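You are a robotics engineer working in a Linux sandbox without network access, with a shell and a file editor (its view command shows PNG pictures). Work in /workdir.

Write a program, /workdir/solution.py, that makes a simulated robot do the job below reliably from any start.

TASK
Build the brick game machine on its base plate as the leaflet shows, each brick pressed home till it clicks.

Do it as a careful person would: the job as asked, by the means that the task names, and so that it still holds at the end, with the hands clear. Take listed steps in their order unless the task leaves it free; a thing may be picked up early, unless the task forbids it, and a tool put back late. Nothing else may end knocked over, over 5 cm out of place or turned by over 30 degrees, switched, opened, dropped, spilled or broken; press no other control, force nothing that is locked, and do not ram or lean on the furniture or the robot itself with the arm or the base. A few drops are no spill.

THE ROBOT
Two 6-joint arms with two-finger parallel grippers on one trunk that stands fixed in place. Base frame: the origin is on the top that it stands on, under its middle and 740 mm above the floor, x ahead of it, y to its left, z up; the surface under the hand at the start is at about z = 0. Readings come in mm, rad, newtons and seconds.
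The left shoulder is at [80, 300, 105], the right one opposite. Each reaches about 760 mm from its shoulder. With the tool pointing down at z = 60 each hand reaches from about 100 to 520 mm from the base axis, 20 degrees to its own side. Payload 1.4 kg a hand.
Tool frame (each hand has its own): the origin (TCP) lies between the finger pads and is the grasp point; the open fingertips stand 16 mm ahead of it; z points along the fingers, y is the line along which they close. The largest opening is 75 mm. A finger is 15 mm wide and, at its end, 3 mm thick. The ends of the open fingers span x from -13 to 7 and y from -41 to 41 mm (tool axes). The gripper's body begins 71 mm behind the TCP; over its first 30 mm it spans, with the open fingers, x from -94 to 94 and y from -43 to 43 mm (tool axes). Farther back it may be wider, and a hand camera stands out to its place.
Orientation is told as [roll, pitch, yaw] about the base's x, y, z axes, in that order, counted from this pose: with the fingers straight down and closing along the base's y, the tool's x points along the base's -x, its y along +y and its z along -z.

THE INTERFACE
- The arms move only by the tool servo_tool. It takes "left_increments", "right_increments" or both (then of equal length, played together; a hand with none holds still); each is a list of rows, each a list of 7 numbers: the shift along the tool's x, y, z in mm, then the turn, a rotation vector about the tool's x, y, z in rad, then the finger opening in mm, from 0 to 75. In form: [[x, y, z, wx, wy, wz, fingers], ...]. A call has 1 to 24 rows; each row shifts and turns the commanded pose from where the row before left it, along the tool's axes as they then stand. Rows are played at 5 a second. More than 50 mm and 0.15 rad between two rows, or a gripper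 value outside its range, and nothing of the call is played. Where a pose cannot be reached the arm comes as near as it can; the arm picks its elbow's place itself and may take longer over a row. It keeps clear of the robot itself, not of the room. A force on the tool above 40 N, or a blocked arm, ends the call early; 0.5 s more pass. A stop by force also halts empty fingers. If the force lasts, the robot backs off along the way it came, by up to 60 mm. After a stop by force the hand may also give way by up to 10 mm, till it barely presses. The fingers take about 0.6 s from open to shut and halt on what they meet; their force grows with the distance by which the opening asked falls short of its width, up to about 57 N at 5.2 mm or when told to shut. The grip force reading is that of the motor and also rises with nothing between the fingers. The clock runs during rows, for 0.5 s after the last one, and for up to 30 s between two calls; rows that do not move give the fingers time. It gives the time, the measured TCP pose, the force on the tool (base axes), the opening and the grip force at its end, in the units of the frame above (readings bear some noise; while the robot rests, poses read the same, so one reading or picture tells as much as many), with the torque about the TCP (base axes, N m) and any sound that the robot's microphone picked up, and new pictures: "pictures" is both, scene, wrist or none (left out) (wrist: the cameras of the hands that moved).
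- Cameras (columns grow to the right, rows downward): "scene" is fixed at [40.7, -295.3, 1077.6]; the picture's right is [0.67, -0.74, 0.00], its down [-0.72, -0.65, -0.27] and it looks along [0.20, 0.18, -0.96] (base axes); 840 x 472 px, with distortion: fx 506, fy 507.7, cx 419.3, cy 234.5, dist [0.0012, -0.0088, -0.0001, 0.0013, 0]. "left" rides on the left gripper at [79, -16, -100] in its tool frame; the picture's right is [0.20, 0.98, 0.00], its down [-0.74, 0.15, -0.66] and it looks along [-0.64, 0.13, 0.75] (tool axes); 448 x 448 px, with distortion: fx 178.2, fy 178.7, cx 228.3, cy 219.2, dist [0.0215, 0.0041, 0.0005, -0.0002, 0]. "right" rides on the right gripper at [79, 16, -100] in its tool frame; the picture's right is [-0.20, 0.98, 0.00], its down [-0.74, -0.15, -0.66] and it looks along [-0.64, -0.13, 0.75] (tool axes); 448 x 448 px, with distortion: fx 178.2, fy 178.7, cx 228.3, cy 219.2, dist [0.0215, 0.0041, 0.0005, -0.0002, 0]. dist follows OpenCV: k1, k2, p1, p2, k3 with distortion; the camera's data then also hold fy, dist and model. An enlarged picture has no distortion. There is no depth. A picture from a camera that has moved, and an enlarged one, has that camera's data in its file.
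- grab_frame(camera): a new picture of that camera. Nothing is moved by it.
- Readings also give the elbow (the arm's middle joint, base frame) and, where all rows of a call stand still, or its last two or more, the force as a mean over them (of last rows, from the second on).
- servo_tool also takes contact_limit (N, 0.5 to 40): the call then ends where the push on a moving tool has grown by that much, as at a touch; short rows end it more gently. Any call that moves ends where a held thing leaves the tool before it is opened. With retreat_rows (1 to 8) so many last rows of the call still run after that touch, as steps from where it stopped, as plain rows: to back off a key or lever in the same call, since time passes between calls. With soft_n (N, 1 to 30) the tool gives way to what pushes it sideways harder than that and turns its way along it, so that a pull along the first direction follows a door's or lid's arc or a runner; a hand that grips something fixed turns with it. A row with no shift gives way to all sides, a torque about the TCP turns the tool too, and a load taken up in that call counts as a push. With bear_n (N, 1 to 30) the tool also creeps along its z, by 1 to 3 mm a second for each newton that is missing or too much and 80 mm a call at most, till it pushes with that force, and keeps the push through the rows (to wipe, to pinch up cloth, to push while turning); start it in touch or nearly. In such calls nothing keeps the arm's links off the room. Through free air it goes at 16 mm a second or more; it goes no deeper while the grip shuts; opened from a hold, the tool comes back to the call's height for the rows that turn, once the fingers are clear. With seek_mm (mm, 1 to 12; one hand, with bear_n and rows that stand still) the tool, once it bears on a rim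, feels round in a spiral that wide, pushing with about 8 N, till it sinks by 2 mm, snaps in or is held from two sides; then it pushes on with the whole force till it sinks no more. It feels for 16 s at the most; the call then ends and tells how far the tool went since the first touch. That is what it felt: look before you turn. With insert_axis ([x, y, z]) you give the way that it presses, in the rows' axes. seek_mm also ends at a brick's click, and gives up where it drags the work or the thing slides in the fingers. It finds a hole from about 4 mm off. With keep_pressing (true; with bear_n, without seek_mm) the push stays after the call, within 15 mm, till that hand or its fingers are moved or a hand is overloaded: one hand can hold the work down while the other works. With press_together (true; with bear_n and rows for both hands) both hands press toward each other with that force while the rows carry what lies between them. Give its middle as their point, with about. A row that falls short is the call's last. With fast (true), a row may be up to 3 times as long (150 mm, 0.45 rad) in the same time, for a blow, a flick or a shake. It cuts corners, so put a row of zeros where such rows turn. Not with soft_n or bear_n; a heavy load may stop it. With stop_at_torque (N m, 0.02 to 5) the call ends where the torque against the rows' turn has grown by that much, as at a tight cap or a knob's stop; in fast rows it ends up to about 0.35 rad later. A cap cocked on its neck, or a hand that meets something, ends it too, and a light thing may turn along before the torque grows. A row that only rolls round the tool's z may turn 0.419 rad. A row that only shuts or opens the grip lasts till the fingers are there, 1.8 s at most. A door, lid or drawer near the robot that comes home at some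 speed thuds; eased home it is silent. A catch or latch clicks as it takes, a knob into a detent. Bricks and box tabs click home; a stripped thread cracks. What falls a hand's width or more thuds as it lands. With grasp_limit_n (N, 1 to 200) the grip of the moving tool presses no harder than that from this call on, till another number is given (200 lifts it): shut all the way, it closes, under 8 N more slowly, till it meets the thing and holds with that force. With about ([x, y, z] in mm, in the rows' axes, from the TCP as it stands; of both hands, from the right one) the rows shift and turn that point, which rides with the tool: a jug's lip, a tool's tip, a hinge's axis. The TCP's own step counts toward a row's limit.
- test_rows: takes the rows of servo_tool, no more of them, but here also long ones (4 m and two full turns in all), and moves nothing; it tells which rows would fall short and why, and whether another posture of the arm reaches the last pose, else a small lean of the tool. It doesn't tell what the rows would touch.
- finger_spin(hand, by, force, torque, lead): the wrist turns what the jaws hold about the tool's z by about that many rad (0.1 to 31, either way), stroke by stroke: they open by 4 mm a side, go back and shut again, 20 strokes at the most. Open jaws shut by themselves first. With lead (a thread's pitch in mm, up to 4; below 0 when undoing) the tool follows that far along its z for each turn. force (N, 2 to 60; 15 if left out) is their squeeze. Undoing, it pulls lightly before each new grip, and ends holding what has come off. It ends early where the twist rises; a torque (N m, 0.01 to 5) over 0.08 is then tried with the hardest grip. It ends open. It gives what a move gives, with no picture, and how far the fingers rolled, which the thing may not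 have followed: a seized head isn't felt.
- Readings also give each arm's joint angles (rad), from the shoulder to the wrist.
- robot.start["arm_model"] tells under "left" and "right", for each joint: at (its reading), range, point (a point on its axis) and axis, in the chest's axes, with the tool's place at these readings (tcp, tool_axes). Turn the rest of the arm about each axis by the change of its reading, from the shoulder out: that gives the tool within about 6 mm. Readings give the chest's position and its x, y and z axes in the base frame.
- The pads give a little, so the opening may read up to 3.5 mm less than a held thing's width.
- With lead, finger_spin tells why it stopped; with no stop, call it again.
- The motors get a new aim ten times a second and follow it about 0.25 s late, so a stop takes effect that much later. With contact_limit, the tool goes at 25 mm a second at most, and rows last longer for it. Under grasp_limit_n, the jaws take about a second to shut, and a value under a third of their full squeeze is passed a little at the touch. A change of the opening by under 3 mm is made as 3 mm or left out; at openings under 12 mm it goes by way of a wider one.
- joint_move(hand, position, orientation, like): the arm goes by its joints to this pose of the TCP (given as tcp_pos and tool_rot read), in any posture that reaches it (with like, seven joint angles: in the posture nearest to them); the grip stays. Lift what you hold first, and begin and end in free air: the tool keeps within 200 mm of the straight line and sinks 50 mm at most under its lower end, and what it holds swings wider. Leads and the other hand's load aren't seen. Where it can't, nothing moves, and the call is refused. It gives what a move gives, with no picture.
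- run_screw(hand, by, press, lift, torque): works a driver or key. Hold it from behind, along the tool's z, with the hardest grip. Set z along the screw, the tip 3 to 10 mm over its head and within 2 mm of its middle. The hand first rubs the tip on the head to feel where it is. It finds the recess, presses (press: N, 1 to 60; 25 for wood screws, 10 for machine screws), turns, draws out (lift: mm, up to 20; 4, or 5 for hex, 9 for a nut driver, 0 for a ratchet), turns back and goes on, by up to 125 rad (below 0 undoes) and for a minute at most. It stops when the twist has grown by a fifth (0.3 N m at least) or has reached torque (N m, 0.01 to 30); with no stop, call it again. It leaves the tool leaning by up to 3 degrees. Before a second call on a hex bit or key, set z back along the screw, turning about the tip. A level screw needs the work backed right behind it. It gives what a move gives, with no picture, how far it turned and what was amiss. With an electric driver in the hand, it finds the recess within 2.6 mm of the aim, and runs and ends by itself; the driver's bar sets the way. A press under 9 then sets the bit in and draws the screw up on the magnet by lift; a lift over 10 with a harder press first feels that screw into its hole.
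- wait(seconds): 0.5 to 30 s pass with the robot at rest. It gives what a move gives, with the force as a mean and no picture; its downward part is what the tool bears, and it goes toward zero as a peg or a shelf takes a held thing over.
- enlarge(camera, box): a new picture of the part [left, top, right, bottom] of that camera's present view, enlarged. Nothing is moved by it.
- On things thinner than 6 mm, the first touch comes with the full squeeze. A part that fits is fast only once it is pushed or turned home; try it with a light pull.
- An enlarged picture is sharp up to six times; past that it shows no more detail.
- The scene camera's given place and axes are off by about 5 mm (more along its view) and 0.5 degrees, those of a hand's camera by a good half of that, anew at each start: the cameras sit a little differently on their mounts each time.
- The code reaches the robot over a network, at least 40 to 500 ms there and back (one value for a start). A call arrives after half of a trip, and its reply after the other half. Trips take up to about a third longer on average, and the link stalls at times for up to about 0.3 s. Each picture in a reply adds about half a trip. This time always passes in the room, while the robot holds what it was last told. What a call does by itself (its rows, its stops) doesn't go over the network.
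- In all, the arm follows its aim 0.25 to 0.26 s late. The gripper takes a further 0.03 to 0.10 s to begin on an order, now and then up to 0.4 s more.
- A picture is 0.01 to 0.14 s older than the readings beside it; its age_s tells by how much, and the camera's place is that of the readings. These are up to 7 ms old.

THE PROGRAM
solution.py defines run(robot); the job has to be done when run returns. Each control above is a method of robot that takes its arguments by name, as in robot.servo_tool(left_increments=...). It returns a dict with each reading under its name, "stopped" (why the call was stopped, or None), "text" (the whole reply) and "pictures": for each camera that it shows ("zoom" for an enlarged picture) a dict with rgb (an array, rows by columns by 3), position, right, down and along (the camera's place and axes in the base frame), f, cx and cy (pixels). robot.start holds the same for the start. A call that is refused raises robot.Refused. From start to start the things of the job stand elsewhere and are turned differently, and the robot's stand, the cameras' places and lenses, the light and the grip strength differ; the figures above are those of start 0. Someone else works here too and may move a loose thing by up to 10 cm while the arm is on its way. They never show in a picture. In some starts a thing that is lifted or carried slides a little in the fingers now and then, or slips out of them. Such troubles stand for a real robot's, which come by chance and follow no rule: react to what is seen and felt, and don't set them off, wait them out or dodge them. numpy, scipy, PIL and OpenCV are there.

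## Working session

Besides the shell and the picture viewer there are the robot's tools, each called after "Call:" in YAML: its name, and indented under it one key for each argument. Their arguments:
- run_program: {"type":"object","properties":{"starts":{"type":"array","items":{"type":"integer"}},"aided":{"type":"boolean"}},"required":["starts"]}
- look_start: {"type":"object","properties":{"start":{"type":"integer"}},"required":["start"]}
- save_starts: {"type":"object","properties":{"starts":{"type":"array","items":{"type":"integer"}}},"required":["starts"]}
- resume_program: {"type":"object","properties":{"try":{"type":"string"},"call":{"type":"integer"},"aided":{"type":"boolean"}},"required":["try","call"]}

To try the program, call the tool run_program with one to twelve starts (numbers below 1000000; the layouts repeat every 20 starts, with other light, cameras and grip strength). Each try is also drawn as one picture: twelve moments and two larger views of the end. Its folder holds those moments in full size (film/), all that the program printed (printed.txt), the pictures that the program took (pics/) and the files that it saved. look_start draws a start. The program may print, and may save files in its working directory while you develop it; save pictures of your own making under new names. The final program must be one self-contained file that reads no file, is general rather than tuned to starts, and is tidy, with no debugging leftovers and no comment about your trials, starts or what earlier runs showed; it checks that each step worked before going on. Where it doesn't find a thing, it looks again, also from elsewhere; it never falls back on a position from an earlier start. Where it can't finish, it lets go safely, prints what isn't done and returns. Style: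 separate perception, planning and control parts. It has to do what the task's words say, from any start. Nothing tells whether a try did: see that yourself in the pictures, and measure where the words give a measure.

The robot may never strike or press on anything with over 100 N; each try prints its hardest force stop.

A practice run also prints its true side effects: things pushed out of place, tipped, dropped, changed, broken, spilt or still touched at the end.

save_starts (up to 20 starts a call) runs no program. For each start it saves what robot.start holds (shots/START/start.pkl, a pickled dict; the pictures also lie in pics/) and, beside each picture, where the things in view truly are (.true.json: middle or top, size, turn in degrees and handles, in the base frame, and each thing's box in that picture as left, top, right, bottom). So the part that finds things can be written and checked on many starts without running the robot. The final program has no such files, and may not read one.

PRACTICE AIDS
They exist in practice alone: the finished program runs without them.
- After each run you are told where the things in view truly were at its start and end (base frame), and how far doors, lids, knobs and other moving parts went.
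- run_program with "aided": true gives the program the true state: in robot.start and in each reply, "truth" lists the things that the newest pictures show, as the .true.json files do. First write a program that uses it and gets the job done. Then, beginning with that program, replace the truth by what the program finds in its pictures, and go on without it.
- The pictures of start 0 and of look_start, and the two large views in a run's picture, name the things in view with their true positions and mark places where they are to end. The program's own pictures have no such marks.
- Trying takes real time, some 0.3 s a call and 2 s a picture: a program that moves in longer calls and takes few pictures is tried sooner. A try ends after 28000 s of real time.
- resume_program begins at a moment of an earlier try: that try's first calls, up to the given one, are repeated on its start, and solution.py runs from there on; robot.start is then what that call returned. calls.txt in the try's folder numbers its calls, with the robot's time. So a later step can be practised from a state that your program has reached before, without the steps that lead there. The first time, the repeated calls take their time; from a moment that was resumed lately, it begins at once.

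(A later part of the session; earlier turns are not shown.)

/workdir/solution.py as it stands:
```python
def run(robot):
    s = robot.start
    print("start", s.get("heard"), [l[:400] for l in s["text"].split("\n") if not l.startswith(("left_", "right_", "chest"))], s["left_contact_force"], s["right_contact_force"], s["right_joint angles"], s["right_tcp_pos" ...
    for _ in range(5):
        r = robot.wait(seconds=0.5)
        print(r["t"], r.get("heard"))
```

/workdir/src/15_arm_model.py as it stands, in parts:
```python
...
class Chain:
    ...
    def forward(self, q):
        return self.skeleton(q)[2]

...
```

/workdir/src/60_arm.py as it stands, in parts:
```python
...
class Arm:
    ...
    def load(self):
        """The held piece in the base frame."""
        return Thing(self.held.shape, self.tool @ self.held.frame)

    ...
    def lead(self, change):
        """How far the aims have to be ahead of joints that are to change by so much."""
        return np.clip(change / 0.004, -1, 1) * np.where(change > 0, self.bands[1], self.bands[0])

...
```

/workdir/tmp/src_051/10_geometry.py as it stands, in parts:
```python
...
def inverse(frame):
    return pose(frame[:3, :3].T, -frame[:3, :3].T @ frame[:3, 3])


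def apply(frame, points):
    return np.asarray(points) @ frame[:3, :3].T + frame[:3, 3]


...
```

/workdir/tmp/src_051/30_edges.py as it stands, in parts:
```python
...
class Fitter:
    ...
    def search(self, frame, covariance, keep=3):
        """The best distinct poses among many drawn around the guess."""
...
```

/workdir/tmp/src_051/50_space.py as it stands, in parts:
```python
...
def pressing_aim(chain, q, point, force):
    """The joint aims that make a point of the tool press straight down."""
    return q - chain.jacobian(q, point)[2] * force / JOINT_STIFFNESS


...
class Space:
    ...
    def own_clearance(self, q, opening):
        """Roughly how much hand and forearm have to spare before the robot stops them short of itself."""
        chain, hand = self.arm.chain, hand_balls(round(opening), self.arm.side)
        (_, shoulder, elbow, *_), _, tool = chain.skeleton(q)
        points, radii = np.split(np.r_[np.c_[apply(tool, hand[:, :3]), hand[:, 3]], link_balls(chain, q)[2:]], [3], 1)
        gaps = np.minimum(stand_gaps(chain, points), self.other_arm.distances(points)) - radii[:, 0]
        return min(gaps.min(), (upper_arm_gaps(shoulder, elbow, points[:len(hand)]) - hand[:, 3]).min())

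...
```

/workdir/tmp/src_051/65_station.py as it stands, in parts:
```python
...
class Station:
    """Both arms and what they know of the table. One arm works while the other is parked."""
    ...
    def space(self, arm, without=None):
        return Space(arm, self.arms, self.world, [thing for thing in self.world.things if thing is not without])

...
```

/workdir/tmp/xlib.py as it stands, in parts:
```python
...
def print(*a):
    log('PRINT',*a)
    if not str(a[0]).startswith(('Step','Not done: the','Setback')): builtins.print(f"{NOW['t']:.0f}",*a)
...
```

```bash
cd /workdir; sed -n 233,340p src/55_grasps.py; grep -n "def pressing_aim" -A22 src/*.py; sed -n 1,140p src/50_space.py
```

```text
                strain = (norm(arm.chain.jacobian(q, point)[2, 3:]) / 60) ** 2 + off_load / 4 + 0.15 / arm.chain.slack(q)
                to_eye = to_tool[:3, :3].T @ unit(arm.calibration.mount[:3, 3] - point)
                poor_view = 30 * max(0, 0.55 - to_eye[2]) + 5 * max(0, -to_eye @ self.open_side)
                cramped = 2 / (1 + gap) + 4 / (1 + edge_gap)
                best = min(best, (strain + poor_view + cramped, target), key=lambda option: option[0])
        return best

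    def _building_cost(self, arm, grasp):
        return self.seat(arm, grasp)[0] + 3 * grasp.on_studs + (grasp.width > 40)

    def _handicap(self, arm, grasp, frame):
        likeness = [(0.4 + 0.6 * np.exp(-(wrap(move.grasp.pitch - grasp.pitch) / 0.3) ** 2))
                    * (1 if norm(move.piece.frame[:3, 3] - frame[:3, 3]) < 30 else 0.6)
                    for move in self.tried if move.arm is arm and move.grasp.facing == grasp.facing]
        return sum(likeness) ** 2

    def _hold_cost(self, space, frame, grasp):
        tool, opening = frame @ grasp.tool, grasp.opening
        lean, roll = 1 + tool[2, 2], abs(tool[2, 1])
        if lean > 0.5 or roll > (0.2 if self.kind.form == "round" else 0.47):
            return np.inf
        if grasp.on_studs and (frame[2, 2] < 0.995 or not space.arm.chain.swings_steeply(frame[:3, 3])):
            return np.inf
        q, above = space.posture(tool), space.posture(shift(STANDOFF * Z) @ tool)
        if q is None or above is None or space.room_clearance(q, opening) < -3:
            return np.inf
        gap = space.room_clearance(space.arm.calibration.solve(shift(3 * Z) @ tool), opening)
        own_gap = min(space.own_clearance(q, opening), space.own_clearance(above, opening))
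        if gap < 0.5 or own_gap < -5 or space.room_clearance(above, opening) < 3:
            return np.inf
        awkward = 4 * lean + roll * (30 if self.kind.height == PLATE_HEIGHT else 8) + 8 * norm(grasp.skew)
        cramped = 6 / (1 + gap) + max(0, 25 - own_gap) / 2.5 + 0.1 / space.arm.chain.slack(q)
        return awkward + cramped + self._handicap(space.arm, grasp, frame)

    def _holds(self, spaces, frame, grasps):
        """The cost of each arm and grasp that can take a piece lying at this pose."""
        costs = {(space.arm, grasp): self._hold_cost(space, frame, grasp) for space in spaces for grasp in grasps}
        return {hold: cost for hold, cost in costs.items() if cost < np.inf}

    def _direct(self, spaces, piece):
        holds = self._holds(spaces, piece.frame, building_grasps(self.part))
        return [Move(cost + self.building_cost(*hold), piece, *hold) for hold, cost in holds.items()]

    def _by_way_of_table(self, spaces, piece):
        """The first moves of series that set the piece down once, twice or three times before it is built in."""
        def first_moves(holds, goals):
            for (arm, grasp), cost in holds.items():
                options = [(to_go + there_cost + 20 * wrap(grasp.pitch - other.pitch) ** 2, spot)
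                           for to_go, spot, there in goals for (other_arm, other), there_cost in there.items()
                           if arm is other_arm and grasp.facing == other.facing and abs(wrap(grasp.pitch - other.pitch)) < 0.36]
                to_go, spot = min(options, key=lambda option: option[0], default=(np.inf, None))
                yield Move(cost + SET_DOWN_COST + to_go, piece, arm, grasp, spot)

        places, grasps = free_places(self.arms, self.world, piece), moving_grasps(self.kind)
        start = self._holds(spaces, piece.frame, grasps + skewed(grasps, piece))
        goals = [(least_cost(self._direct(spaces, Thing(piece.shape, spot))), spot)
                 for spot in spots_at(places, piece.shape.rests[:1])]
        goals = [(cost, spot, self._holds(spaces, spot, grasps)) for cost, spot in goals if cost < np.inf]
        yield list(first_moves(start, goals))
        if start:
            stops = [(spot, self._holds(spaces, spot, grasps)) for spot in spots_at(places, piece.shape.all_rests)]
            for _ in range(2):
                goals = [(least_cost(first_moves(holds, goals)), spot, holds) for spot, holds in stops]
                yield list(first_moves(start, goals))

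    def moves(self):
        """Moves with any of the pieces of the part's kind, the best first."""
        spaces = {piece: [Space(arm, self.arms, self.world, [t for t in self.world.things if t is not piece], 2.0)
                          for arm in self.arms] for piece in self.world.pieces if piece.kind is self.kind}
        direct = {piece: self._direct(spaces[piece], piece) for piece in spaces}
        yield from cheapest_first(move for moves in direct.values() for move in moves if move.cost <= EASY_COST)
        for piece in sorted(direct, key=lambda piece: least_cost(direct[piece])):
            others = [move for move in direct[piece] if move.cost > EASY_COST]
            for detours in self._by_way_of_table(spaces[piece], piece):
                yield from cheapest_first(others + detours)
                others = []


def best_heading(arms, world):
    """The base plate's pose, of its four equal ones, in which the parts are easiest to seat."""
    def effort(frame):
        total = 0
        for count, part in enumerate(LEAFLET[1:], 1):
            planner = Planner(arms, World(world.board, Thing(model_shape(LEAFLET[:count]), frame)), part)
            grasps = [grasp for grasp in building_grasps(part) if grasp.facing < 4 and -0.7 < grasp.pitch < 0.2]
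            costs = [min(planner.building_cost(arm, grasp) for grasp in grasps) for arm in arms]
            total += min(*costs, 100) + 0.3 * min(max(costs), 10)
        return total - 8 * frame[0, 1]

    return min(equal_poses(BASE_PLATE, world.model.frame), key=effort)
src/50_space.py:17:def pressing_aim(chain, q, point, force):
src/50_space.py-18-    """The joint aims that make a point of the tool press straight down."""
src/50_space.py-19-    return q - chain.jacobian(q, point)[2] * force / JOINT_STIFFNESS
src/50_space.py-20-
src/50_space.py-21-
src/50_space.py-22-def table_cells(side, near, far):
src/50_space.py-23-    """Places in front of the robot that lie between near and far to one side."""
src/50_space.py-24-    cells = np.array([(x, side * y, 10.0) for x in range(50, 560, 20) for y in np.arange(near, far, 20)]).reshape(-1, 3)
src/50_space.py-25-    feet = (cells[:, 0] < 125) & (np.abs(np.abs(cells[:, 1]) - 300) < 115)
src/50_space.py-26-    return cells[~feet & (norm(cells) > 85)]
src/50_space.py-27-
src/50_space.py-28-
src/50_space.py-29-@functools.cache
src/50_space.py-30-def hand_balls(opening, side):
src/50_space.py-31-    """Balls (x, y, z, radius) in the tool frame that cover fingers, gripper, camera and wrist."""
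src/50_space.py-32-    levels, backs, thicknesses = np.array(FINGER_SECTIONS)[::-1].T
src/50_space.py-33-    balls = []
src/50_space.py-34-    for z in (16, 13, 9, 4, -2, -9, -18, -29, -42, -52):
src/50_space.py-35-        back, thickness = np.interp(z, levels, backs), np.interp(z, levels, thicknesses)
src/50_space.py-36-        balls += [(x, way * (opening / 2 + y), z, (TIP - z) / 20)
src/50_space.py-37-                  for x in np.linspace(back, 6.5, 3 if z > 0 else 6) for y in (0, thickness) for way in (-1, 1)]
src/50_space.py-38-    balls += [(x, y, z, 12) for x in (-86, -58, -30, -2) for y in (-36, -12, 12, 36) for z in (-70, -95)]
src/50_space.py-39-    balls += [(-44, 0, z, radius) for z, radius in ((-125, 36), (-166, 46), (-205, 46))]


# =============================================================================
# Planning: free space, routes and viewpoints
# =============================================================================

PARKED = np.array([0, -0.55, 1.55, 1.4, np.pi / 2, 0])
DRAWN_BACK = np.array([-0.25, 1.6, 1.4, np.pi / 2])
HIGHEST_PIECE = 40.0
LEAST_WIDTH = 430.0
LEAST_SLACK = 0.07
HARDEST_PRESS = 34.0
NO_LOAD = np.zeros((0, 3))
SURVEY_BOXES = [(left, 0, left + 216, 216) for left in (0, 116, 232)]


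def pressing_aim(chain, q, point, force):
    """The joint aims that make a point of the tool press straight down."""
    return q - chain.jacobian(q, point)[2] * force / JOINT_STIFFNESS


def table_cells(side, near, far):
    """Places in front of the robot that lie between near and far to one side."""
    cells = np.array([(x, side * y, 10.0) for x in range(50, 560, 20) for y in np.arange(near, far, 20)]).reshape(-1, 3)
    feet = (cells[:, 0] < 125) & (np.abs(np.abs(cells[:, 1]) - 300) < 115)
    return cells[~feet & (norm(cells) > 85)]


@functools.cache
def hand_balls(opening, side):
    """Balls (x, y, z, radius) in the tool frame that cover fingers, gripper, camera and wrist."""
    levels, backs, thicknesses = np.array(FINGER_SECTIONS)[::-1].T
    balls = []
    for z in (16, 13, 9, 4, -2, -9, -18, -29, -42, -52):
        back, thickness = np.interp(z, levels, backs), np.interp(z, levels, thicknesses)
        balls += [(x, way * (opening / 2 + y), z, (TIP - z) / 20)
                  for x in np.linspace(back, 6.5, 3 if z > 0 else 6) for y in (0, thickness) for way in (-1, 1)]
    balls += [(x, y, z, 12) for x in (-86, -58, -30, -2) for y in (-36, -12, 12, 36) for z in (-70, -95)]
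    balls += [(-44, 0, z, radius) for z, radius in ((-125, 36), (-166, 46), (-205, 46))]
    balls += [(85, -16 * side, -107, 19), (55, -12 * side, -120, 12), (25, -8 * side, -130, 14)]
    return np.array(balls, float)


def finger_edge_gap(points):
    """How far the nearest of some points of the tool frame lies outside of the fingers' outline, seen from the side."""
    levels, backs, _ = np.array(FINGER_SECTIONS)[::-1].T
    x, _, z = points.T
    return np.max([x - 7.5, np.minimum(np.interp(z, levels, backs), -7.5) - x, z - TIP], 0).min(initial=np.inf)


def link_balls(chain, q):
    """Balls that cover elbow and forearm; the forearm's tube starts beside the elbow's axis."""
    (_, shoulder, elbow, wrist, *_), axes, _ = chain.skeleton(q)
    corner = wrist - rot(-axes[1] * chain.crook) @ (wrist - elbow) * np.cos(chain.crook)
    return np.c_[[(shoulder + 2 * elbow) / 3, elbow, *np.linspace(corner, wrist, 5)], [42, 55, 48, 38, 38, 38, 50]]


def link_block(start, end, across, radius):
    along = unit(end - start)
    return block(pose(np.c_[np.cross(across, along), across, along], start),
                 [-radius, -radius, 0], [radius, radius, norm(end - start)])


def arm_blocks(chain, q):
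    """Upper arm, forearm and hand."""
    points, axes, tool = chain.skeleton(q)
    return [link_block(points[1], points[2], axes[1], 40), link_block(points[2], points[3], axes[1], 40),
            block(tool, [-100, -70, -260], [105, 70, 20])]


def stand_blocks(arms):
    """The camera pole and the arms' feet, amply."""
    blocks = [block(pose(), [-52, -52, 0], [52, 52, 45]), block(pose(), [-150, -40, 0], [35, 40, 900])]
    for arm in arms:
        foot = shift(arm.chain.base * (X + Y))
        blocks += [block(foot, [-38, -102, 0], [38, 102, 10]), block(foot, [-38, -38, 0], [38, 38, 60]),
                   block(foot, [-52, -52, 60], [56, 52, 140])]
    return blocks


def stand_gaps(chain, points):
    """How far the points lie outside of the margin that the robot keeps from its feet, shoulders and pole."""
    def beyond(*excesses):
        return np.sqrt(sum(np.maximum(excess, 0) ** 2 for excess in excesses))

    x, y, z = points.T
    ahead, aside = np.abs(x - chain.base[0]), np.abs(np.abs(y) - abs(chain.base[1]))
    return np.min([beyond(ahead - 37, aside - 101, z - 10) - 7, beyond(ahead - 5, aside - 77, np.abs(z - 43)) - 35,
                   beyond(np.hypot(x, y) - 40, z - 30) - 17, beyond(x + 0.1 * z, np.abs(y)) - 30,
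                   beyond(x, np.abs(y) - 200, z - 90) - 20], 0)


def upper_arm_gaps(shoulder, elbow, points):
    along = np.clip((points - shoulder) @ (elbow - shoulder) / norm(elbow - shoulder) ** 2, 0, 1)
    return norm(points - shoulder - np.outer(along, elbow - shoulder)) - np.interp(along, [0, 0.5], [37, 24])


def room_blocks(world):
    """Table, board, and bounds that keep the hands off the leaflet and the walls."""
    far, board = 2000, world.board
    if board is None:
        blocks = [block(pose(), [-far] * 3, [far, far, HIGHEST_PIECE])]
        foot, half_width, right, left = shift(480 * X), far, LEAST_WIDTH, LEAST_WIDTH
    else:
        blocks = [block(pose(), [-far] * 3, [far, far, 0]), block(board.frame, [*-BOARD_HALF, -far], [*BOARD_HALF, BOARD_HEIGHT])]
        foot, half_width = board.frame @ shift((BOARD_HALF[0] + 30) * X), 235
        right, left = (max(board.extent(side) + 140, LEAST_WIDTH) for side in (-1, 1))
    leaflet = block(foot @ turn(0.25 * Y), [0, -half_width, 0], [far, half_width, far])
    return blocks + [leaflet, block(foot, [130, -far, 0], [far] * 3),
                     block(pose(), [-far, left, 0], [far] * 3), block(pose(), [-far] * 3, [far, -right, far])]


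class Blocks:
    """Boxes, stacked for quick measuring."""

    def __init__(self, blocks):
        frames = np.array([frame for frame, _ in blocks])
        self.axes, self.halves = frames[:, :3, :3], np.array([half for _, half in blocks])[:, None]
        self.middles = frames[:, None, :3, 3] @ self.axes

    def distances(self, points):
        beyond = np.abs(points @ self.axes - self.middles) - self.halves
        outside = np.maximum(beyond, 0)
        deepest = np.maximum(np.maximum(beyond[..., 0], beyond[..., 1]), beyond[..., 2])
        return (np.sqrt(np.einsum("bni,bni->bn", outside, outside)) + np.minimum(deepest, 0)).min(0)

    def clearance(self, frame, balls):
        return (self.distances(apply(frame, balls[:, :3])) - balls[:, 3]).min()


class Space:
    """The room that one arm has among the given things, which are widened by a margin."""

    def __init__(self, arm, arms, world, things, margin=0.0):
        self.arm = arm
        blocks = room_blocks(world) + [each for thing in things for each in thing.blocks]
        blocks = [(frame, half + margin * (1 - np.abs(frame[2, :3]))) for frame, half in blocks]
        self.room = Blocks(blocks)
        self.other_arm = Blocks([each for other in arms if other is not arm for each in arm_blocks(other.chain, PARKED)])
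```

Call:
resume_program:
  try: "063_start1111"
  call: 436

```text
start 1111: the program ran to its end; ended at 713 s after 5 calls; force stops 0; side effects: cabinet is still touched; picture: runs/066_start1111/film.png
truly, at the start (base frame, mm): grey base plate middle [330.0, -62.0, 14.0], turned 86.0 degrees; purple two-by-four brick middle [445.0, 290.0, 20.0], turned -124.0 degrees; purple two-by-four brick middle [371.0, 275.0, 21.0], turned 90.0 degrees; black two-by-two brick middle [399.0, 34.0, 21.0], turned -59.0 degrees; purple two-by-four brick middle [520.0, 167.0, 21.0], turned 84.0 degrees; purple one-by-two brick middle [288.0, -460.0, 21.0], turned 150.0 degrees; purple one-by-two brick middle [199.0, -23.0, 8.0], turned -92.0 degrees; purple two-by-four brick middle [481.0, 71.0, 21.0], turned -3.0 degrees; purple two-by-four brick middle [427.0, 190.0, 21.0], turned -37.0 degrees; purple one-by-four brick middle [96.0, -459.0, 12.0], turned 2.0 degrees; teal two-by-four sloped brick middle [313.0, -387.0, 21.0], turned -174.0 degrees; black two-by-four building plate middle [335.0, -201.0, 14.0], turned 65.0 degrees; red round brick middle [187.0, -228.0, 12.0], turned -60.0 degrees; white one-by-two building plate middle [218.0, 132.0, 12.0], turned 170.0 degrees; teal two-by-four brick middle [488.0, -348.0, 21.0], turned 131.0 degrees; purple one-by-four brick middle [230.0, 214.0, 21.0], turned 118.0 degrees
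truly, at the end (base frame, mm): grey base plate middle [331.0, -61.0, 14.0], turned 86.0 degrees; purple two-by-four brick middle [445.0, 290.0, 20.0], turned -124.0 degrees; purple two-by-four brick middle [315.0, -60.0, 27.0], turned 86.0 degrees; black two-by-two brick middle [315.0, -60.0, 46.0], turned -94.0 degrees; purple two-by-four brick middle [520.0, 167.0, 21.0], turned 84.0 degrees; purple one-by-two brick middle [317.0, -36.0, 46.0], turned -4.0 degrees; purple one-by-two brick middle [313.0, -84.0, 47.0], turned -4.0 degrees; purple two-by-four brick middle [347.0, -62.0, 46.0], turned -94.0 degrees; purple two-by-four brick middle [347.0, -62.0, 27.0], turned -94.0 degrees; purple one-by-four brick middle [96.0, -459.0, 12.0], turned 2.0 degrees; teal two-by-four sloped brick middle [313.0, -387.0, 21.0], turned -174.0 degrees; black two-by-four building plate middle [335.0, -201.0, 14.0], turned 65.0 degrees; white one-by-two building plate middle [218.0, 132.0, 12.0], turned 170.0 degrees; teal two-by-four brick middle [488.0, -348.0, 21.0], turned 131.0 degrees; purple one-by-four brick middle [230.0, 214.0, 21.0], turned 118.0 degrees; yellow two-by-four brick middle [397.0, -466.0, 21.0], turned -154.0 degrees
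start None ['t: 705.7', "right joints allow a turn about the tool's z of: [2.967, -1.222]"] [-0.8, 0.0, -4.0] [1.0, 0.6, 6.2] [0.768, 0.248, 0.0, 1.73, 0.998, 1.447, -0.768] [313.3, -69.0, 74.4]
707.1 None
708.4 None
709.7 None
711.0 None
712.4 None
```

```bash
cd /workdir; cat runs/0[34]*/dev.txt | grep HEARD | sed 's/.*HEARD //; s/ |.*//' | sort | uniq -c; python3 - <<'E'
import glob,re,collections
C=collections.Counter()
for f in sorted(glob.glob('runs/0[34]*/dev.txt')):
    cur=None;seq=[]
    def flush():
        if any('pop' in s for s in seq) and cur not in (12,13): print(f.split('/')[1],cur,' | '.join(seq)[:230])
    for l in open(f):
        m=re.search(r'PICK #(\d+)',l)
        if m and int(m[1])!=cur: flush();cur=int(m[1]);seq=[]
        m=re.search(r"c(\d+) .*HEARD (.*) \| \['(\w+)', '(\w+)'",l)
        if m: seq.append(f'{m[2]}@{m[3][:7]}.{m[4]}')
        if 'FINGERTIP' in l: seq.append('F')
    flush()
E
sed -n 140,260p src/50_space.py
```

```text
   1388 click
      1 click, click
      1 click, click, click, click
      3 click, pop
      2 click, pop, pop, pop
     52 pop
      6 pop, click
      1 pop, click, pop, click, thud
     14 pop, pop
      1 pop, pop, pop, click, pop
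      1 pop, pop, pop, pop
      1 pop, pop, pop, pop, pop
      1 pop, pop, pop, pop, pop, pop
      1 thud
031_start222 7 pop@press_w.press | F | click@press_w.press | F | F | click@press_w.press | F
031_start225 16 pop, click, pop, click, thud@_go.follow
034_start263 17 click@push.press | pop, pop, pop, pop, pop, pop@_go.follow | click, click, click, click@_go.follow | pop, pop@_go.follow | click, pop, pop, pop@_go.follow | pop, pop@_go.follow
034_start265 6 pop, click@push.press | F | F | F | click@press_w.press | F
034_start270 10 click@press_w.press | pop@free_ha.grip | click@press_w.press | F
034_start271 8 click, pop, pop, pop@_go.follow | click@_go.follow
034_start272 17 click@push.press | pop@_go.follow | pop, pop, pop, pop, pop@_go.follow | pop@_go.follow | click@_go.follow | pop@_go.follow | click@_go.follow | pop, click@_go.follow | pop@_go.follow
034_start275 17 click@push.press | pop, pop, pop, pop@_go.follow | pop, click@_go.follow
034_start277 16 pop@push.press | click@press_w.press | F | F | F | click@press_w.press | F
034_start279 8 click@push.press | pop, pop@_go.follow | pop, pop@set_dow.swing | pop@set_dow.swing
037_start301 7 click@press_w.press | pop@press_w.press | F | F | F | click@press_w.press | F
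037_start303 16 pop@push.press | click@press_w.press | F | F | F | click@press_w.press | F
037_start309 7 pop@pick_up.grip | click@push.press
037_start315 16 pop@push.press | click@press_w.press | F | F | F | F | F | F
037_start315 17 click@press_w.press | F | F | F | F | F | click@press_w.press | F | F | F | F | pop, pop, pop, click, pop@press_w.swing | F
040_start400 6 click@push.press | pop@let_go.grip | click@press_w.swing | F
040_start414 7 click@press_w.press | pop@press_w.swing | F | F | F | F | F | F | click@press_w.press | F
040_start415 4 pop@push.press | click@caught.relax | click@press_w.press | F
041_start501 7 pop@press_w.press | F | click@press_w.press | F | F | F | F | F | click@press_w.press | F
041_start504 15 pop@push.press | F | F | F | F | F | F | click@push.press
041_start509 6 pop@lower.swing | click@push.press | F | F | F | click@press_w.press | F
042_start519 None F | pop, pop@press_w.press | F | click@press_w.press | F | F
043_start519 None pop@swing_u.swing
046_start613 7 pop@pick_up.grip | click@lower.swing | click@push.press
046_start616 1 click@push.press | pop@push.press | click@press_w.press | F
046_start617 17 pop@lower.swing | click@push.press | click@press_w.press | F
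048_start710 6 pop@pick_up.grip | click@press_w.press | F | click@push.press
048_start719 10 pop@push.press | click@press_w.press | F | F | F | F | click@press_w.swing | F

    def posture(self, tool, slack=LEAST_SLACK):
        q = self.arm.calibration.solve(tool)
        return q if self.arm.chain.slack(q) >= slack else None

    def clearance(self, q, opening, load=NO_LOAD):
        return min(self.room_clearance(q, opening, load), self.own_clearance(q, opening))

    def room_clearance(self, q, opening, load=NO_LOAD):
        """The least gap between the surroundings and the arm with the points of its load."""
        balls = np.r_[hand_balls(round(opening), self.arm.side), np.c_[load, np.zeros(len(load))]]
        return min(self.room.clearance(self.arm.calibration.tool(q), balls),
                   self.room.clearance(pose(), link_balls(self.arm.chain, q)))

    def own_clearance(self, q, opening):
        """Roughly how much hand and forearm have to spare before the robot stops them short of itself."""
        chain, hand = self.arm.chain, hand_balls(round(opening), self.arm.side)
        (_, shoulder, elbow, *_), _, tool = chain.skeleton(q)
        points, radii = np.split(np.r_[np.c_[apply(tool, hand[:, :3]), hand[:, 3]], link_balls(chain, q)[2:]], [3], 1)
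        gaps = np.minimum(stand_gaps(chain, points), self.other_arm.distances(points)) - radii[:, 0]
        return min(gaps.min(), (upper_arm_gaps(shoulder, elbow, points[:len(hand)]) - hand[:, 3]).min())

    def route(self, start, goal, opening, load=NO_LOAD):
        """Postures that lead from start to goal, over things or drawn back where need be."""
        def detours(q):
            lifted = [q + lift * np.array([0, -1, 0.3, 0, 0, 0]) for lift in (0.12, 0.3)]
            drawn_back = np.r_[q[0], DRAWN_BACK, q[5]]
            return [[], lifted[:1], lifted[1:], [drawn_back], [lifted[0], drawn_back]]

        def travel(path):
            return np.r_[0, np.cumsum(norm(np.diff(path, axis=0) * [350, 350, 300, 220, 170, 100]))]

        def shortfall(path):
            marks = travel(path)
            for gone in np.arange(8, marks[-1], 16):
                q = np.array([np.interp(gone, marks, column) for column in path.T])
                wanted = min(22, first + 0.15 * gone, last + 0.15 * (marks[-1] - gone)) - 2
                yield wanted - self.clearance(q, opening, load)

        first, last = (self.clearance(q, opening, load) for q in (start, goal))
        paths = [np.array([start, *out, *back[::-1], goal]) for out in detours(start) for back in detours(goal)]
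        for path in sorted(paths, key=lambda path: travel(path)[-1]):
            if all(missing <= 0 for missing in shortfall(path)):
                return list(path[1:])
        return list(min(paths, key=lambda path: sum(max(missing, 0) for missing in shortfall(path)))[1:])

    def viewpoints(self, centre, distance, asides=(0, 0.55, -0.55)):
        """Postures that show a point in the free half of the hand's picture, the steepest view first."""
        mount = self.arm.calibration.mount
        bearing = np.arctan2(*(centre - self.arm.chain.base)[1::-1])
        tools = [tool_pose(ORIGIN, bearing, lean, sway) @ turn(Z * roll) for lean in np.arange(-1.0, 0.45, 0.2)
                 for sway in np.arange(-0.6, 0.65, 0.2) for roll in np.arange(-2.4, 2.5, 0.6)]
        for aside in asides:
            sight = mount[:3, :3] @ unit(np.array([aside, -0.52, 1]))
            for tool in sorted(tools, key=lambda tool: tool[2, :3] @ sight):
                tool[:3, 3] = centre - tool[:3, :3] @ (mount[:3, 3] + distance * sight)
                q = self.posture(tool) if tool[2, :3] @ sight < -0.5 else None
                if q is not None and q[1] > -0.7 and q[2] < 2.5 and self.clearance(q, FULL_OPENING) > 20:
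                    yield q

    def cover(self, cells, variant=0):
        """Few postures, each with a box of the hand's picture, that together show the cells from above."""
        arm, lens, random = self.arm, Picture(self.arm.lens, pose()), np.random.default_rng(variant)
        room = Solid(box([-58, -58, 0], [58, 58, 140])).moved(shift(arm.chain.base * (X + Y)))
        fingers = [solid.moved(inverse(arm.calibration.mount)) for solid in finger_solids(FULL_OPENING, 2)]
        shots = []
        for q in random.uniform([-1.3, -0.7, 1.0, 1.2, 0.8, -1.9], [1.7, 0.4, 2.1, 1.45, 2.35, 1.9], (1800, 6)):
            if arm.chain.forward(q)[2, 3] < 110 or self.clearance(q, FULL_OPENING) < 20:
                continue
            camera = arm.calibration.tool(q) @ arm.calibration.mount
            seen, eye = apply(inverse(camera), cells), camera[:3, 3]
            good = (norm(seen) < 450) & (eye[2] > 0.72 * norm(seen)) & ~room.blocks(cells, eye, 0)
            for finger in fingers:
                good &= ~finger.blocks(seen, ORIGIN, 12)
            pixels, margin = lens.project(seen), 36 * lens.f / np.maximum(seen[:, 2:], 1)
            shots += [(q, area, good & ((pixels - margin > area[:2]) & (pixels + margin < area[2:])).all(1))
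                      for area in SURVEY_BOXES]
        shown, chosen = np.array([shot[2] for shot in shots]), []
        while shown.sum(1).max() > 1:
            best = shown.sum(1).argmax()
            chosen.append(shots[best][:2])
            shown = shown[:, ~shown[best]]
        return sorted(chosen, key=lambda shot: (shot[0][5] > 0, shot[0][0] * np.sign(shot[0][5])))

    def diverse_viewpoints(self, centre, count, distances):
        """Views of a point from postures that differ as much as they can, the steepest view first."""
        options = []
        for distance in distances:
            if len(options) < 5 * count:
                options += itertools.islice(self.viewpoints(centre, distance, (-0.2, 0.2)), 50 * count)
        options, chosen = np.array(options), options[:1]
        while len(chosen) < min(count, len(options)):
            chosen.append(options[norm((options[:, None] - chosen) * [2, 2, 2, 2, 2, 1]).min(1).argmax()])
        return chosen

    def release_pose(self, held, opening, spots):
        """The tool's pose that lays the held piece on the first spot it can, tipped as little as need be."""
        for spot, tip in itertools.product(spots, sorted(np.arange(-0.4, 0.41, 0.1), key=abs)):
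            tool = spot @ inverse(held.frame) @ shift(held.centre) @ turn(tip * Y) @ shift(-held.centre)
            tool[2, 3] += apply(spot, held.shape.extremes)[:, 2].min() - apply(tool, held.extremes)[:, 2].min()
            q = self.posture(tool, 0.05)
            if q is not None and self.posture(shift(30 * Z) @ tool, 0.05) is not None and self.clearance(q, opening) > -2:
                return tool
        return None

    def fingertip_pose(self, point, along):
        """The tool's pose to press down on a point of a row of studs with the shut fingers, or None."""
        options = []
        for yaw, pitch, roll in itertools.product(np.arange(4) * np.pi / 2, np.arange(-0.8, 0.65, 0.2), (0, -0.4, 0.4)):
            tool = tool_pose(ORIGIN, along + yaw, pitch, roll)
            tip = np.array([np.clip(-30 * pitch, FINGER_SECTIONS[0][1], 6.5), 0, TIP])
            tool[:3, 3] = point - apply(tool, tip)
            q, above = self.posture(tool), self.posture(shift(20 * Z) @ tool)
            if q is None or above is None or self.arm.chain.slack(pressing_aim(self.arm.chain, q, tip, HARDEST_PRESS)) < 0.03:
                continue
            if self.clearance(self.arm.calibration.solve(shift(4 * Z) @ tool), 0) > 2:
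                options.append((norm(self.arm.chain.jacobian(q, tip)[2, 3:]) + 60 * (yaw % np.pi > 1) + 50 * abs(pitch), tool))
        return min(options, key=lambda option: option[0], default=(0, None))[1]
```

```bash
cd /workdir && grep -h SHORT runs/0[34]*/dev.txt | sed "s/.*\] \['/['/" | sort | uniq -c | sort -rn | head; grep SHORT runs/0[34]*/dev.txt | grep "press" | cut -c1-260 | head; grep -n "HEARD click, click |" runs/0[34]*/dev.txt; grep -E "HEARD|PICK|FINGERTIP|Not conf|not heard" runs/037_start309/dev.txt | cut -c1-90 | sed -n 12,34p; python3 - <<'E'
import sys; sys.path.insert(0,'tmp')
from dev import *
class R: 
    start=pickle.load(open('shots/0/start.pkl','rb')); Refused=Exception
st=Station(R); a=st.arms[1]; print(a.hand)
q=np.array([0.318,-0.354,2.478,0.548,1.658,0.105]); sp=st.space(a)
T=a.chain.forward(q); print(T)
p=apply(inverse(T),np.array([296,-237,19.])); print(p)
for F in (0,3.5,17,22,27,34):
    aim=pressing_aim(a.chain,q,np.array([0,0,20.]),F)+a.lead(a.SHOULDER)*(F>0)
    print(F,aim.round(3),sp.own_clearance(aim,63),a.chain.forward(aim)[:3,3])
E
grep -n "class Ranging" -A40 src/37_track.py
```

```text
    111 ['travel', '_go', 'follow']
     33 ['align', 'nudge', '<lambda>']
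     32 ['pick_up', 'close_in', 'slide']
     32 ['_go', 'swing_up', 'swing']
     21 ['put_on', 'push', 'press']
      5 ['free_hand', 'set_down', 'slide']
      3 ['park', '_go', 'follow']
      3 ['free_hand', 'set_down', 'swing']
      1 ['pick_up', 'rise', 'slide']
      1 ['pick_up', 'close_in', 'relax']
runs/040_start400/dev.txt:[339 c187 v72] SHORT ["right hand out of reach, approached as far as the arm can: row 2 (row 2: the arm would meet the robot's body; short by 7.0 mm and 0.035 rad)"] ['put_on', 'push', 'press']
runs/040_start400/dev.txt:[342 c190 v73] SHORT ["right hand out of reach, approached as far as the arm can: row 3 (row 3: the arm would meet the robot's body; short by 33.0 mm and 0.122 rad)"] ['put_on', 'push', 'press']
runs/040_start400/dev.txt:[345 c193 v74] SHORT ["right hand out of reach, approached as far as the arm can: row 4 (row 4: the arm would meet the robot's body; short by 16.0 mm and 0.07 rad)"] ['put_on', 'push', 'press']
runs/040_start400/dev.txt:[348 c196 v75] SHORT ["right hand out of reach, approached as far as the arm can: row 4 (row 4: the arm would meet the robot's body; short by 20.0 mm and 0.07 rad)"] ['put_on', 'push', 'press']
runs/040_start400/dev.txt:[361 c208 v80] SHORT ["right hand out of reach, approached as far as the arm can: row 2 (row 2: the arm would meet the robot's body; short by 5.0 mm and 0.017 rad)"] ['put_on', 'push', 'press']
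runs/040_start400/dev.txt:[364 c211 v81] SHORT ["right hand out of reach, approached as far as the arm can: row 3 (row 3: the arm would meet the robot's body; short by 31.0 mm and 0.122 rad)"] ['put_on', 'push', 'press']
runs/040_start400/dev.txt:[367 c214 v82] SHORT ["right hand out of reach, approached as far as the arm can: row 4 (row 4: the arm would meet the robot's body; short by 14.0 mm and 0.052 rad)"] ['put_on', 'push', 'press']
runs/040_start400/dev.txt:[370 c217 v83] SHORT ["right hand out of reach, approached as far as the arm can: row 4 (row 4: the arm would meet the robot's body; short by 15.0 mm and 0.052 rad)"] ['put_on', 'push', 'press']
runs/046_start600/dev.txt:[348 c184 v69] SHORT ["right hand out of reach, approached as far as the arm can: row 2 (row 2: the arm would meet the robot's body; short by 7.0 mm and 0.035 rad)"] ['put_on', 'push', 'press']
runs/046_start600/dev.txt:[352 c187 v70] SHORT ["right hand out of reach, approached as far as the arm can: row 3 (row 3: the arm would meet the robot's body; short by 32.0 mm and 0.122 rad)"] ['put_on', 'push', 'press']
runs/041_start514/dev.txt:421:[1907 c1257 v317] HEARD click, click | ['push', 'press']
[605 c435 v140] PICK #6 purple 1x2 brick [152.   1.  14.] y150 t1 s0.91 right own 62 cost 
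[650 c476 v152] HEARD click | ['push', 'press']
[661 c486 v154] PICK #7 purple 2x4 brick [524. 305.  21.] y61 t1 s0.86 left own 192 cost 2
[678 c499 v157] HEARD pop | ['pick_up', 'grip']
[693 c510 v160] HEARD click | ['nudge', '<lambda>']
[705 c522 v165] HEARD click | ['push', 'press']
[733 c539 v169] PICK #8 purple 2x4 brick [ 510. -112.   21.] y82 t0 s0.87 right own 193 co
[779 c569 v174] PICK #8 purple 2x4 brick [146.  -1.  16.] y150 t1 s0.82 right own 41 cost 
[846 c622 v187] HEARD click | ['press_with_fingertips', 'press']
[852 c627 v187] FINGERTIP purple 2x4 brick [16.  0. 68.] True
[852 c627 v187] PICK #9 purple 1x4 brick [180. 104.  12.] y10 t1 s0.85 right own 39 cost 1
[892 c664 v200] HEARD click | ['push', 'press']
[901 c672 v202] PICK #10 teal sloped brick [ 403. -353.   21.] y43 t0 s0.92 right own 190 
[942 c704 v212] HEARD click | ['push', 'press']
[952 c712 v214] PICK #11 black 2x4 plate [ 403. -166.   15.] y73 t1 s0.84 right own 199 co
[1025 c772 v230] HEARD click | ['press_with_fingertips', 'press']
[1033 c778 v230] FINGERTIP black 2x4 plate [ -0. -24.  74.] True
[1033 c778 v230] PICK #12 white 1x2 plate [ 133. -134.    5.] y105 t1 s0.88 left own 31 co
[1074 c812 v236] PICK #12 white 1x2 plate [ 136. -133.   12.] y102 t1 s0.88 left own 37 co
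[1101 c834 v240] PICK #12 white 1x2 plate [ 133. -133.   10.] y104 t1 s0.88 left own 16 co
[1150 c878 v254] HEARD pop | ['push', 'press']
[1249 c941 v272] PICK #12 white 1x2 plate [149.  -1.  10.] y31 t1 s0.68 right own 41 cost 
right
[[  -0.87   -0.18    0.46  289.27]
 [  -0.18    0.98    0.06 -235.  ]
 [  -0.46   -0.03   -0.89   41.06]
 [   0.      0.      0.      1.  ]]
[ 4.6  -2.54 22.55]
0 [ 0.32 -0.35  2.48  0.55  1.66  0.1 ] 44.24937243770884 [ 289.27 -235.     41.06]
3.5 [ 0.32 -0.32  2.49  0.58  1.65  0.1 ] 36.2492941681822 [ 276.34 -238.6    27.81]
17 [ 0.32 -0.28  2.55  0.68  1.64  0.11] 6.783668814568216 [ 230.46 -251.16    3.88]
22 [ 0.32 -0.27  2.57  0.72  1.64  0.11] -3.263073893775527 [ 212.89 -256.     -2.41]
27 [ 0.32 -0.25  2.59  0.76  1.63  0.11] -12.486887068690713 [ 195.15 -260.89   -7.31]
34 [ 0.32 -0.23  2.61  0.81  1.62  0.11] -23.000934136050383 [ 170.23 -267.78  -11.8 ]
77:class Ranging:
78-    """A held piece's distance from the camera. One picture shows it poorly, so it is averaged, or felt."""
79-
80-    def __init__(self, eye):
81-        self.eye, self.sights, self.felt = eye, [], None
82-
83-    @property
84-    def distance(self):
85-        return self.felt or np.mean(norm(self.sights))
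86-
87-    def steadied(self, held):
88-        """The newly seen pose, slid along the line of sight. A piece that has slipped is measured afresh."""
89-        sight = held.centre - self.eye
90-        if self.sights and norm(np.cross(unit(sight), self.sights[0])) > 1.5:
91-            self.sights, self.felt = [], None
92-        self.sights.append(sight)
93-        return shift(unit(sight) * self.distance - sight) @ held.frame
94-
95-    def felt_higher(self, held, height, up):
96-        """The pose of a piece whose touch has shown it to be so much higher than it was seen."""
97-        sight = unit(held.centre - self.eye)
98-        self.felt = self.distance + height / (sight @ up)
99-        return shift(self.eye + sight * self.felt - held.centre) @ held.frame
100-
101-
102-def likeliest_offset(failures):
103-    """Where a piece should seem to be to meet its studs, given where it seemed to be when it did not."""
104-    def meets(gaps):
105-        return 1 / (1 + np.exp((norm(gaps) - STUD_CAPTURE) / 0.15))
106-
107-    offsets = np.mgrid[-12:13, -12:13].reshape(2, -1).T * 0.15
108-    belief = (1 + (norm(offsets) / 0.7) ** 2) ** -3
109-    for failure in failures:
110-        belief *= 1 - 0.93 * meets(offsets - failure)
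111-    return offsets[(meets(offsets[:, None] - offsets) @ belief).argmax()]
```

```bash
cd /workdir && grep -c "come loose" runs/0{40,41,46,48}_*/dev.txt runs/0{51,56,61,63}_*/printed.txt | awk -F'[/_:]' '{n[$2]++; if($NF>0)k[$2]++} END{for(r in n) print r,k[r]+0,n[r]}' | sort; python3 - <<'E'
import glob,re,collections,numpy as np
C=collections.Counter()
for f in sorted(glob.glob('runs/04[0168]*/dev.txt')):
    cur=None
    for l in open(f):
        m=re.search(r'PICK #(\d+)',l)
        if m: cur=int(m[1])
        m=re.search(r"c(\d+) .*HEARD (.*pop.*) \| \['(\w+)', '(\w+)'",l)
        if m and cur in (11,12,13): C[cur,m[3],m[4]]+=1
print(sorted(C.items()))
n=0
for f in sorted(glob.glob('runs/0[34]*/dev.txt')):
    level=np.inf
    for l in open(f):
        if 'PICK' in l: level=np.inf;old=False;pick=l.split()[4]
        m=re.search(r'\] +(\w+) ([\d.]+) miss \[(.*?)\].* W \[(.*?)\]',l)
        if not m: continue
        miss=np.array(m[3].split(),float);z=float(m[4].split()[2]);n+=1
        old|= z>level+2.5 and miss[2]<4.05
        new= z>level+2.5+max(0,miss[2]-4.05) and miss[2]<6.55
        if new and not old: print(f.split('/')[1],pick,l[:90].strip(),round(z-level,1))
        if m[1]=='land': level=min(level,z+.5)
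print(n)
E
```

```text
040 0 12
041 4 12
046 3 12
048 2 12
051 3 12
056 1 12
061 4 12
063 3 12
[((12, 'lower', 'swing'), 6), ((12, 'press_with_fingertips', 'press'), 3), ((12, 'press_with_fingertips', 'relax'), 1), ((12, 'press_with_fingertips', 'swing'), 1), ((12, 'push', 'press'), 9)]
031_start223 #16 [1717 c1175 v371]      land 0 miss [ 0.95 -0.68  5.93 -0.11  0.96  0.54] 0.50 0.66 F [ 0.2 4.6
034_start277 #16 [1693 c1282 v345]      land 0 miss [0.06 0.84 4.22 0.01 0.67 0.14] 0.80 0.70 F [ 4.8 -0.5 3.2
034_start277 #16 [1694 c1284 v346]      land 0 miss [ 0.05  0.83  4.19 -0.02  0.69  0.1 ] 0.81 0.71 F [-1.6 6.3
034_start277 #16 [1696 c1286 v347]      land 0 miss [0.03 0.83 4.2  0.01 0.7  0.09] 0.80 0.70 F [ 0.2  0. 7.4
034_start277 #16 [1697 c1288 v348]      land 0 miss [0.05 0.84 4.24 0.03 0.76 0.08] 0.80 0.71 F [-0.4 -0.5 9.5
034_start277 #16 [1698 c1290 v349]      land 0 miss [ 0.04  0.84  4.22 -0.04  0.74  0.08] 0.81 0.71 F [-0.5 9.0
034_start277 #16 [1699 c1292 v350]      land 0 miss [0.05 0.83 4.2  0.03 0.7  0.12] 0.79 0.70 F [ 0.5  0. 11.1
034_start277 #16 [1701 c1294 v351]      land 0 miss [0.06 0.84 4.25 0.02 0.74 0.07] 0.80 0.70 F [-1.7 -0.8 12.9
034_start277 #16 [1702 c1296 v352]      land 0 miss [ 0.07  0.84  4.22 -0.04  0.75  0.06] 0.80 0.71 F [-3.3 14.8
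034_start277 #16 [1703 c1298 v353]      land 0 miss [ 0.07  0.83  4.23 -0.07  0.74  0.07] 0.77 0.71 F [ 1.8 17.2
034_start277 #16 [1704 c1300 v354]      land 0 miss [ 0.07  0.84  4.26 -0.11  0.72  0.06] 0.81 0.72 F [-1.1 19.7
034_start277 #16 [1706 c1302 v355]      land 0 miss [ 0.08  0.85  4.25 -0.06  0.72  0.07] 0.81 0.71 F [ 1.9 21.8
034_start277 #16 [1707 c1304 v356]      land 0 miss [ 0.07  0.89  4.29 -0.02  0.8   0.05] 0.82 0.73 F [ 0.1 26.0
034_start277 #16 [1712 c1310 v358]      obser 0 miss [ 0.15  0.86  4.07 -1.31  0.53  0.1 ] 0.85 0.72 F [-7. 2.8
034_start277 #16 [1712 c1310 v358]      land 0 miss [ 0.15  0.86  4.07 -1.31  0.53  0.1 ] 0.85 0.72 F [-7.9 2.8
037_start304 #11 [1126 c912 v280]      land 0 miss [ 0.38  1.78  4.06 -0.95  1.06 -0.07] 0.69 0.71 F [ 4.7 4.1
046_start600 #2 [362 c198 v74]      land 0 miss [ 0.34  1.96  4.05  0.16  0.42 -0.2 ] 0.73 0.71 F [ 4.5 -0 4.4
17033
```

```bash
cd /workdir && ls src tmp | head -100 && wc -l src/*.py && cat mk.sh && cat tmp/x.py
```

```text
src:
00_head.py
10_geometry.py
15_arm_model.py
20_kit.py
30_edges.py
33_world.py
35_find.py
36_calibrate.py
37_track.py
50_space.py
55_grasps.py
60_arm.py
65_station.py
70_handling.py
75_seating.py
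80_job.py

tmp:
023_start16.pkl
023_start4.pkl
024_start20.pkl
024_start21.pkl
024_start23.pkl
024_start25.pkl
024_start26.pkl
024_start27.pkl
024_start30.pkl
024_start31.pkl
024_start33.pkl
024_start34.pkl
024_start37.pkl
024_start38.pkl
__pycache__
a.png
b.png
b.sh
bias.py
c1.png
c2.png
cal16.pkl
cal18.pkl
cal_804.pkl
cal_812.pkl
cal_813.pkl
cand.pkl
cs.py
det.pkl
dev.py
ds.py
e.py
e1.py
e2.py
e3.py
e80.py
e81.py
e82.py
e83.py
e84.py
e85.py
e86.py
e87.py
e90.py
e91.py
final_051.py
final_056.py
final_061.py
fitplate.py
kin.py
last.py
leaf.py
leaf_12_0.png
leaf_12_1.png
leaf_12_2.png
leaf_15_0.png
leaf_15_1.png
leaf_15_2.png
leaf_16_0.png
leaf_16_1.png
leaf_16_2.png
leaf_19_0.png
leaf_19_1.png
leaf_19_2.png
leaf_2_0.png
leaf_2_1.png
leaf_2_2.png
leaf_4_0.png
leaf_4_1.png
leaf_4_2.png
leaf_8_0.png
leaf_8_1.png
leaf_8_2.png
leaf_9_0.png
leaf_9_1.png
leaf_9_2.png
ledger.py
lg.sh
lint.py
listen.py
lp.sh
    18 src/00_head.py
   102 src/10_geometry.py
   126 src/15_arm_model.py
    99 src/20_kit.py
   293 src/30_edges.py
   173 src/33_world.py
   185 src/35_find.py
    68 src/36_calibrate.py
   111 src/37_track.py
   257 src/50_space.py
   322 src/55_grasps.py
   247 src/60_arm.py
   206 src/65_station.py
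   122 src/70_handling.py
   243 src/75_seating.py
   179 src/80_job.py
  2751 total
cat src/[0-8]*.py tmp/xlib.py tmp/x.py > solution.py
LIMIT=1500;RESUME=('048_start708',767);DEVLOOK=False
```

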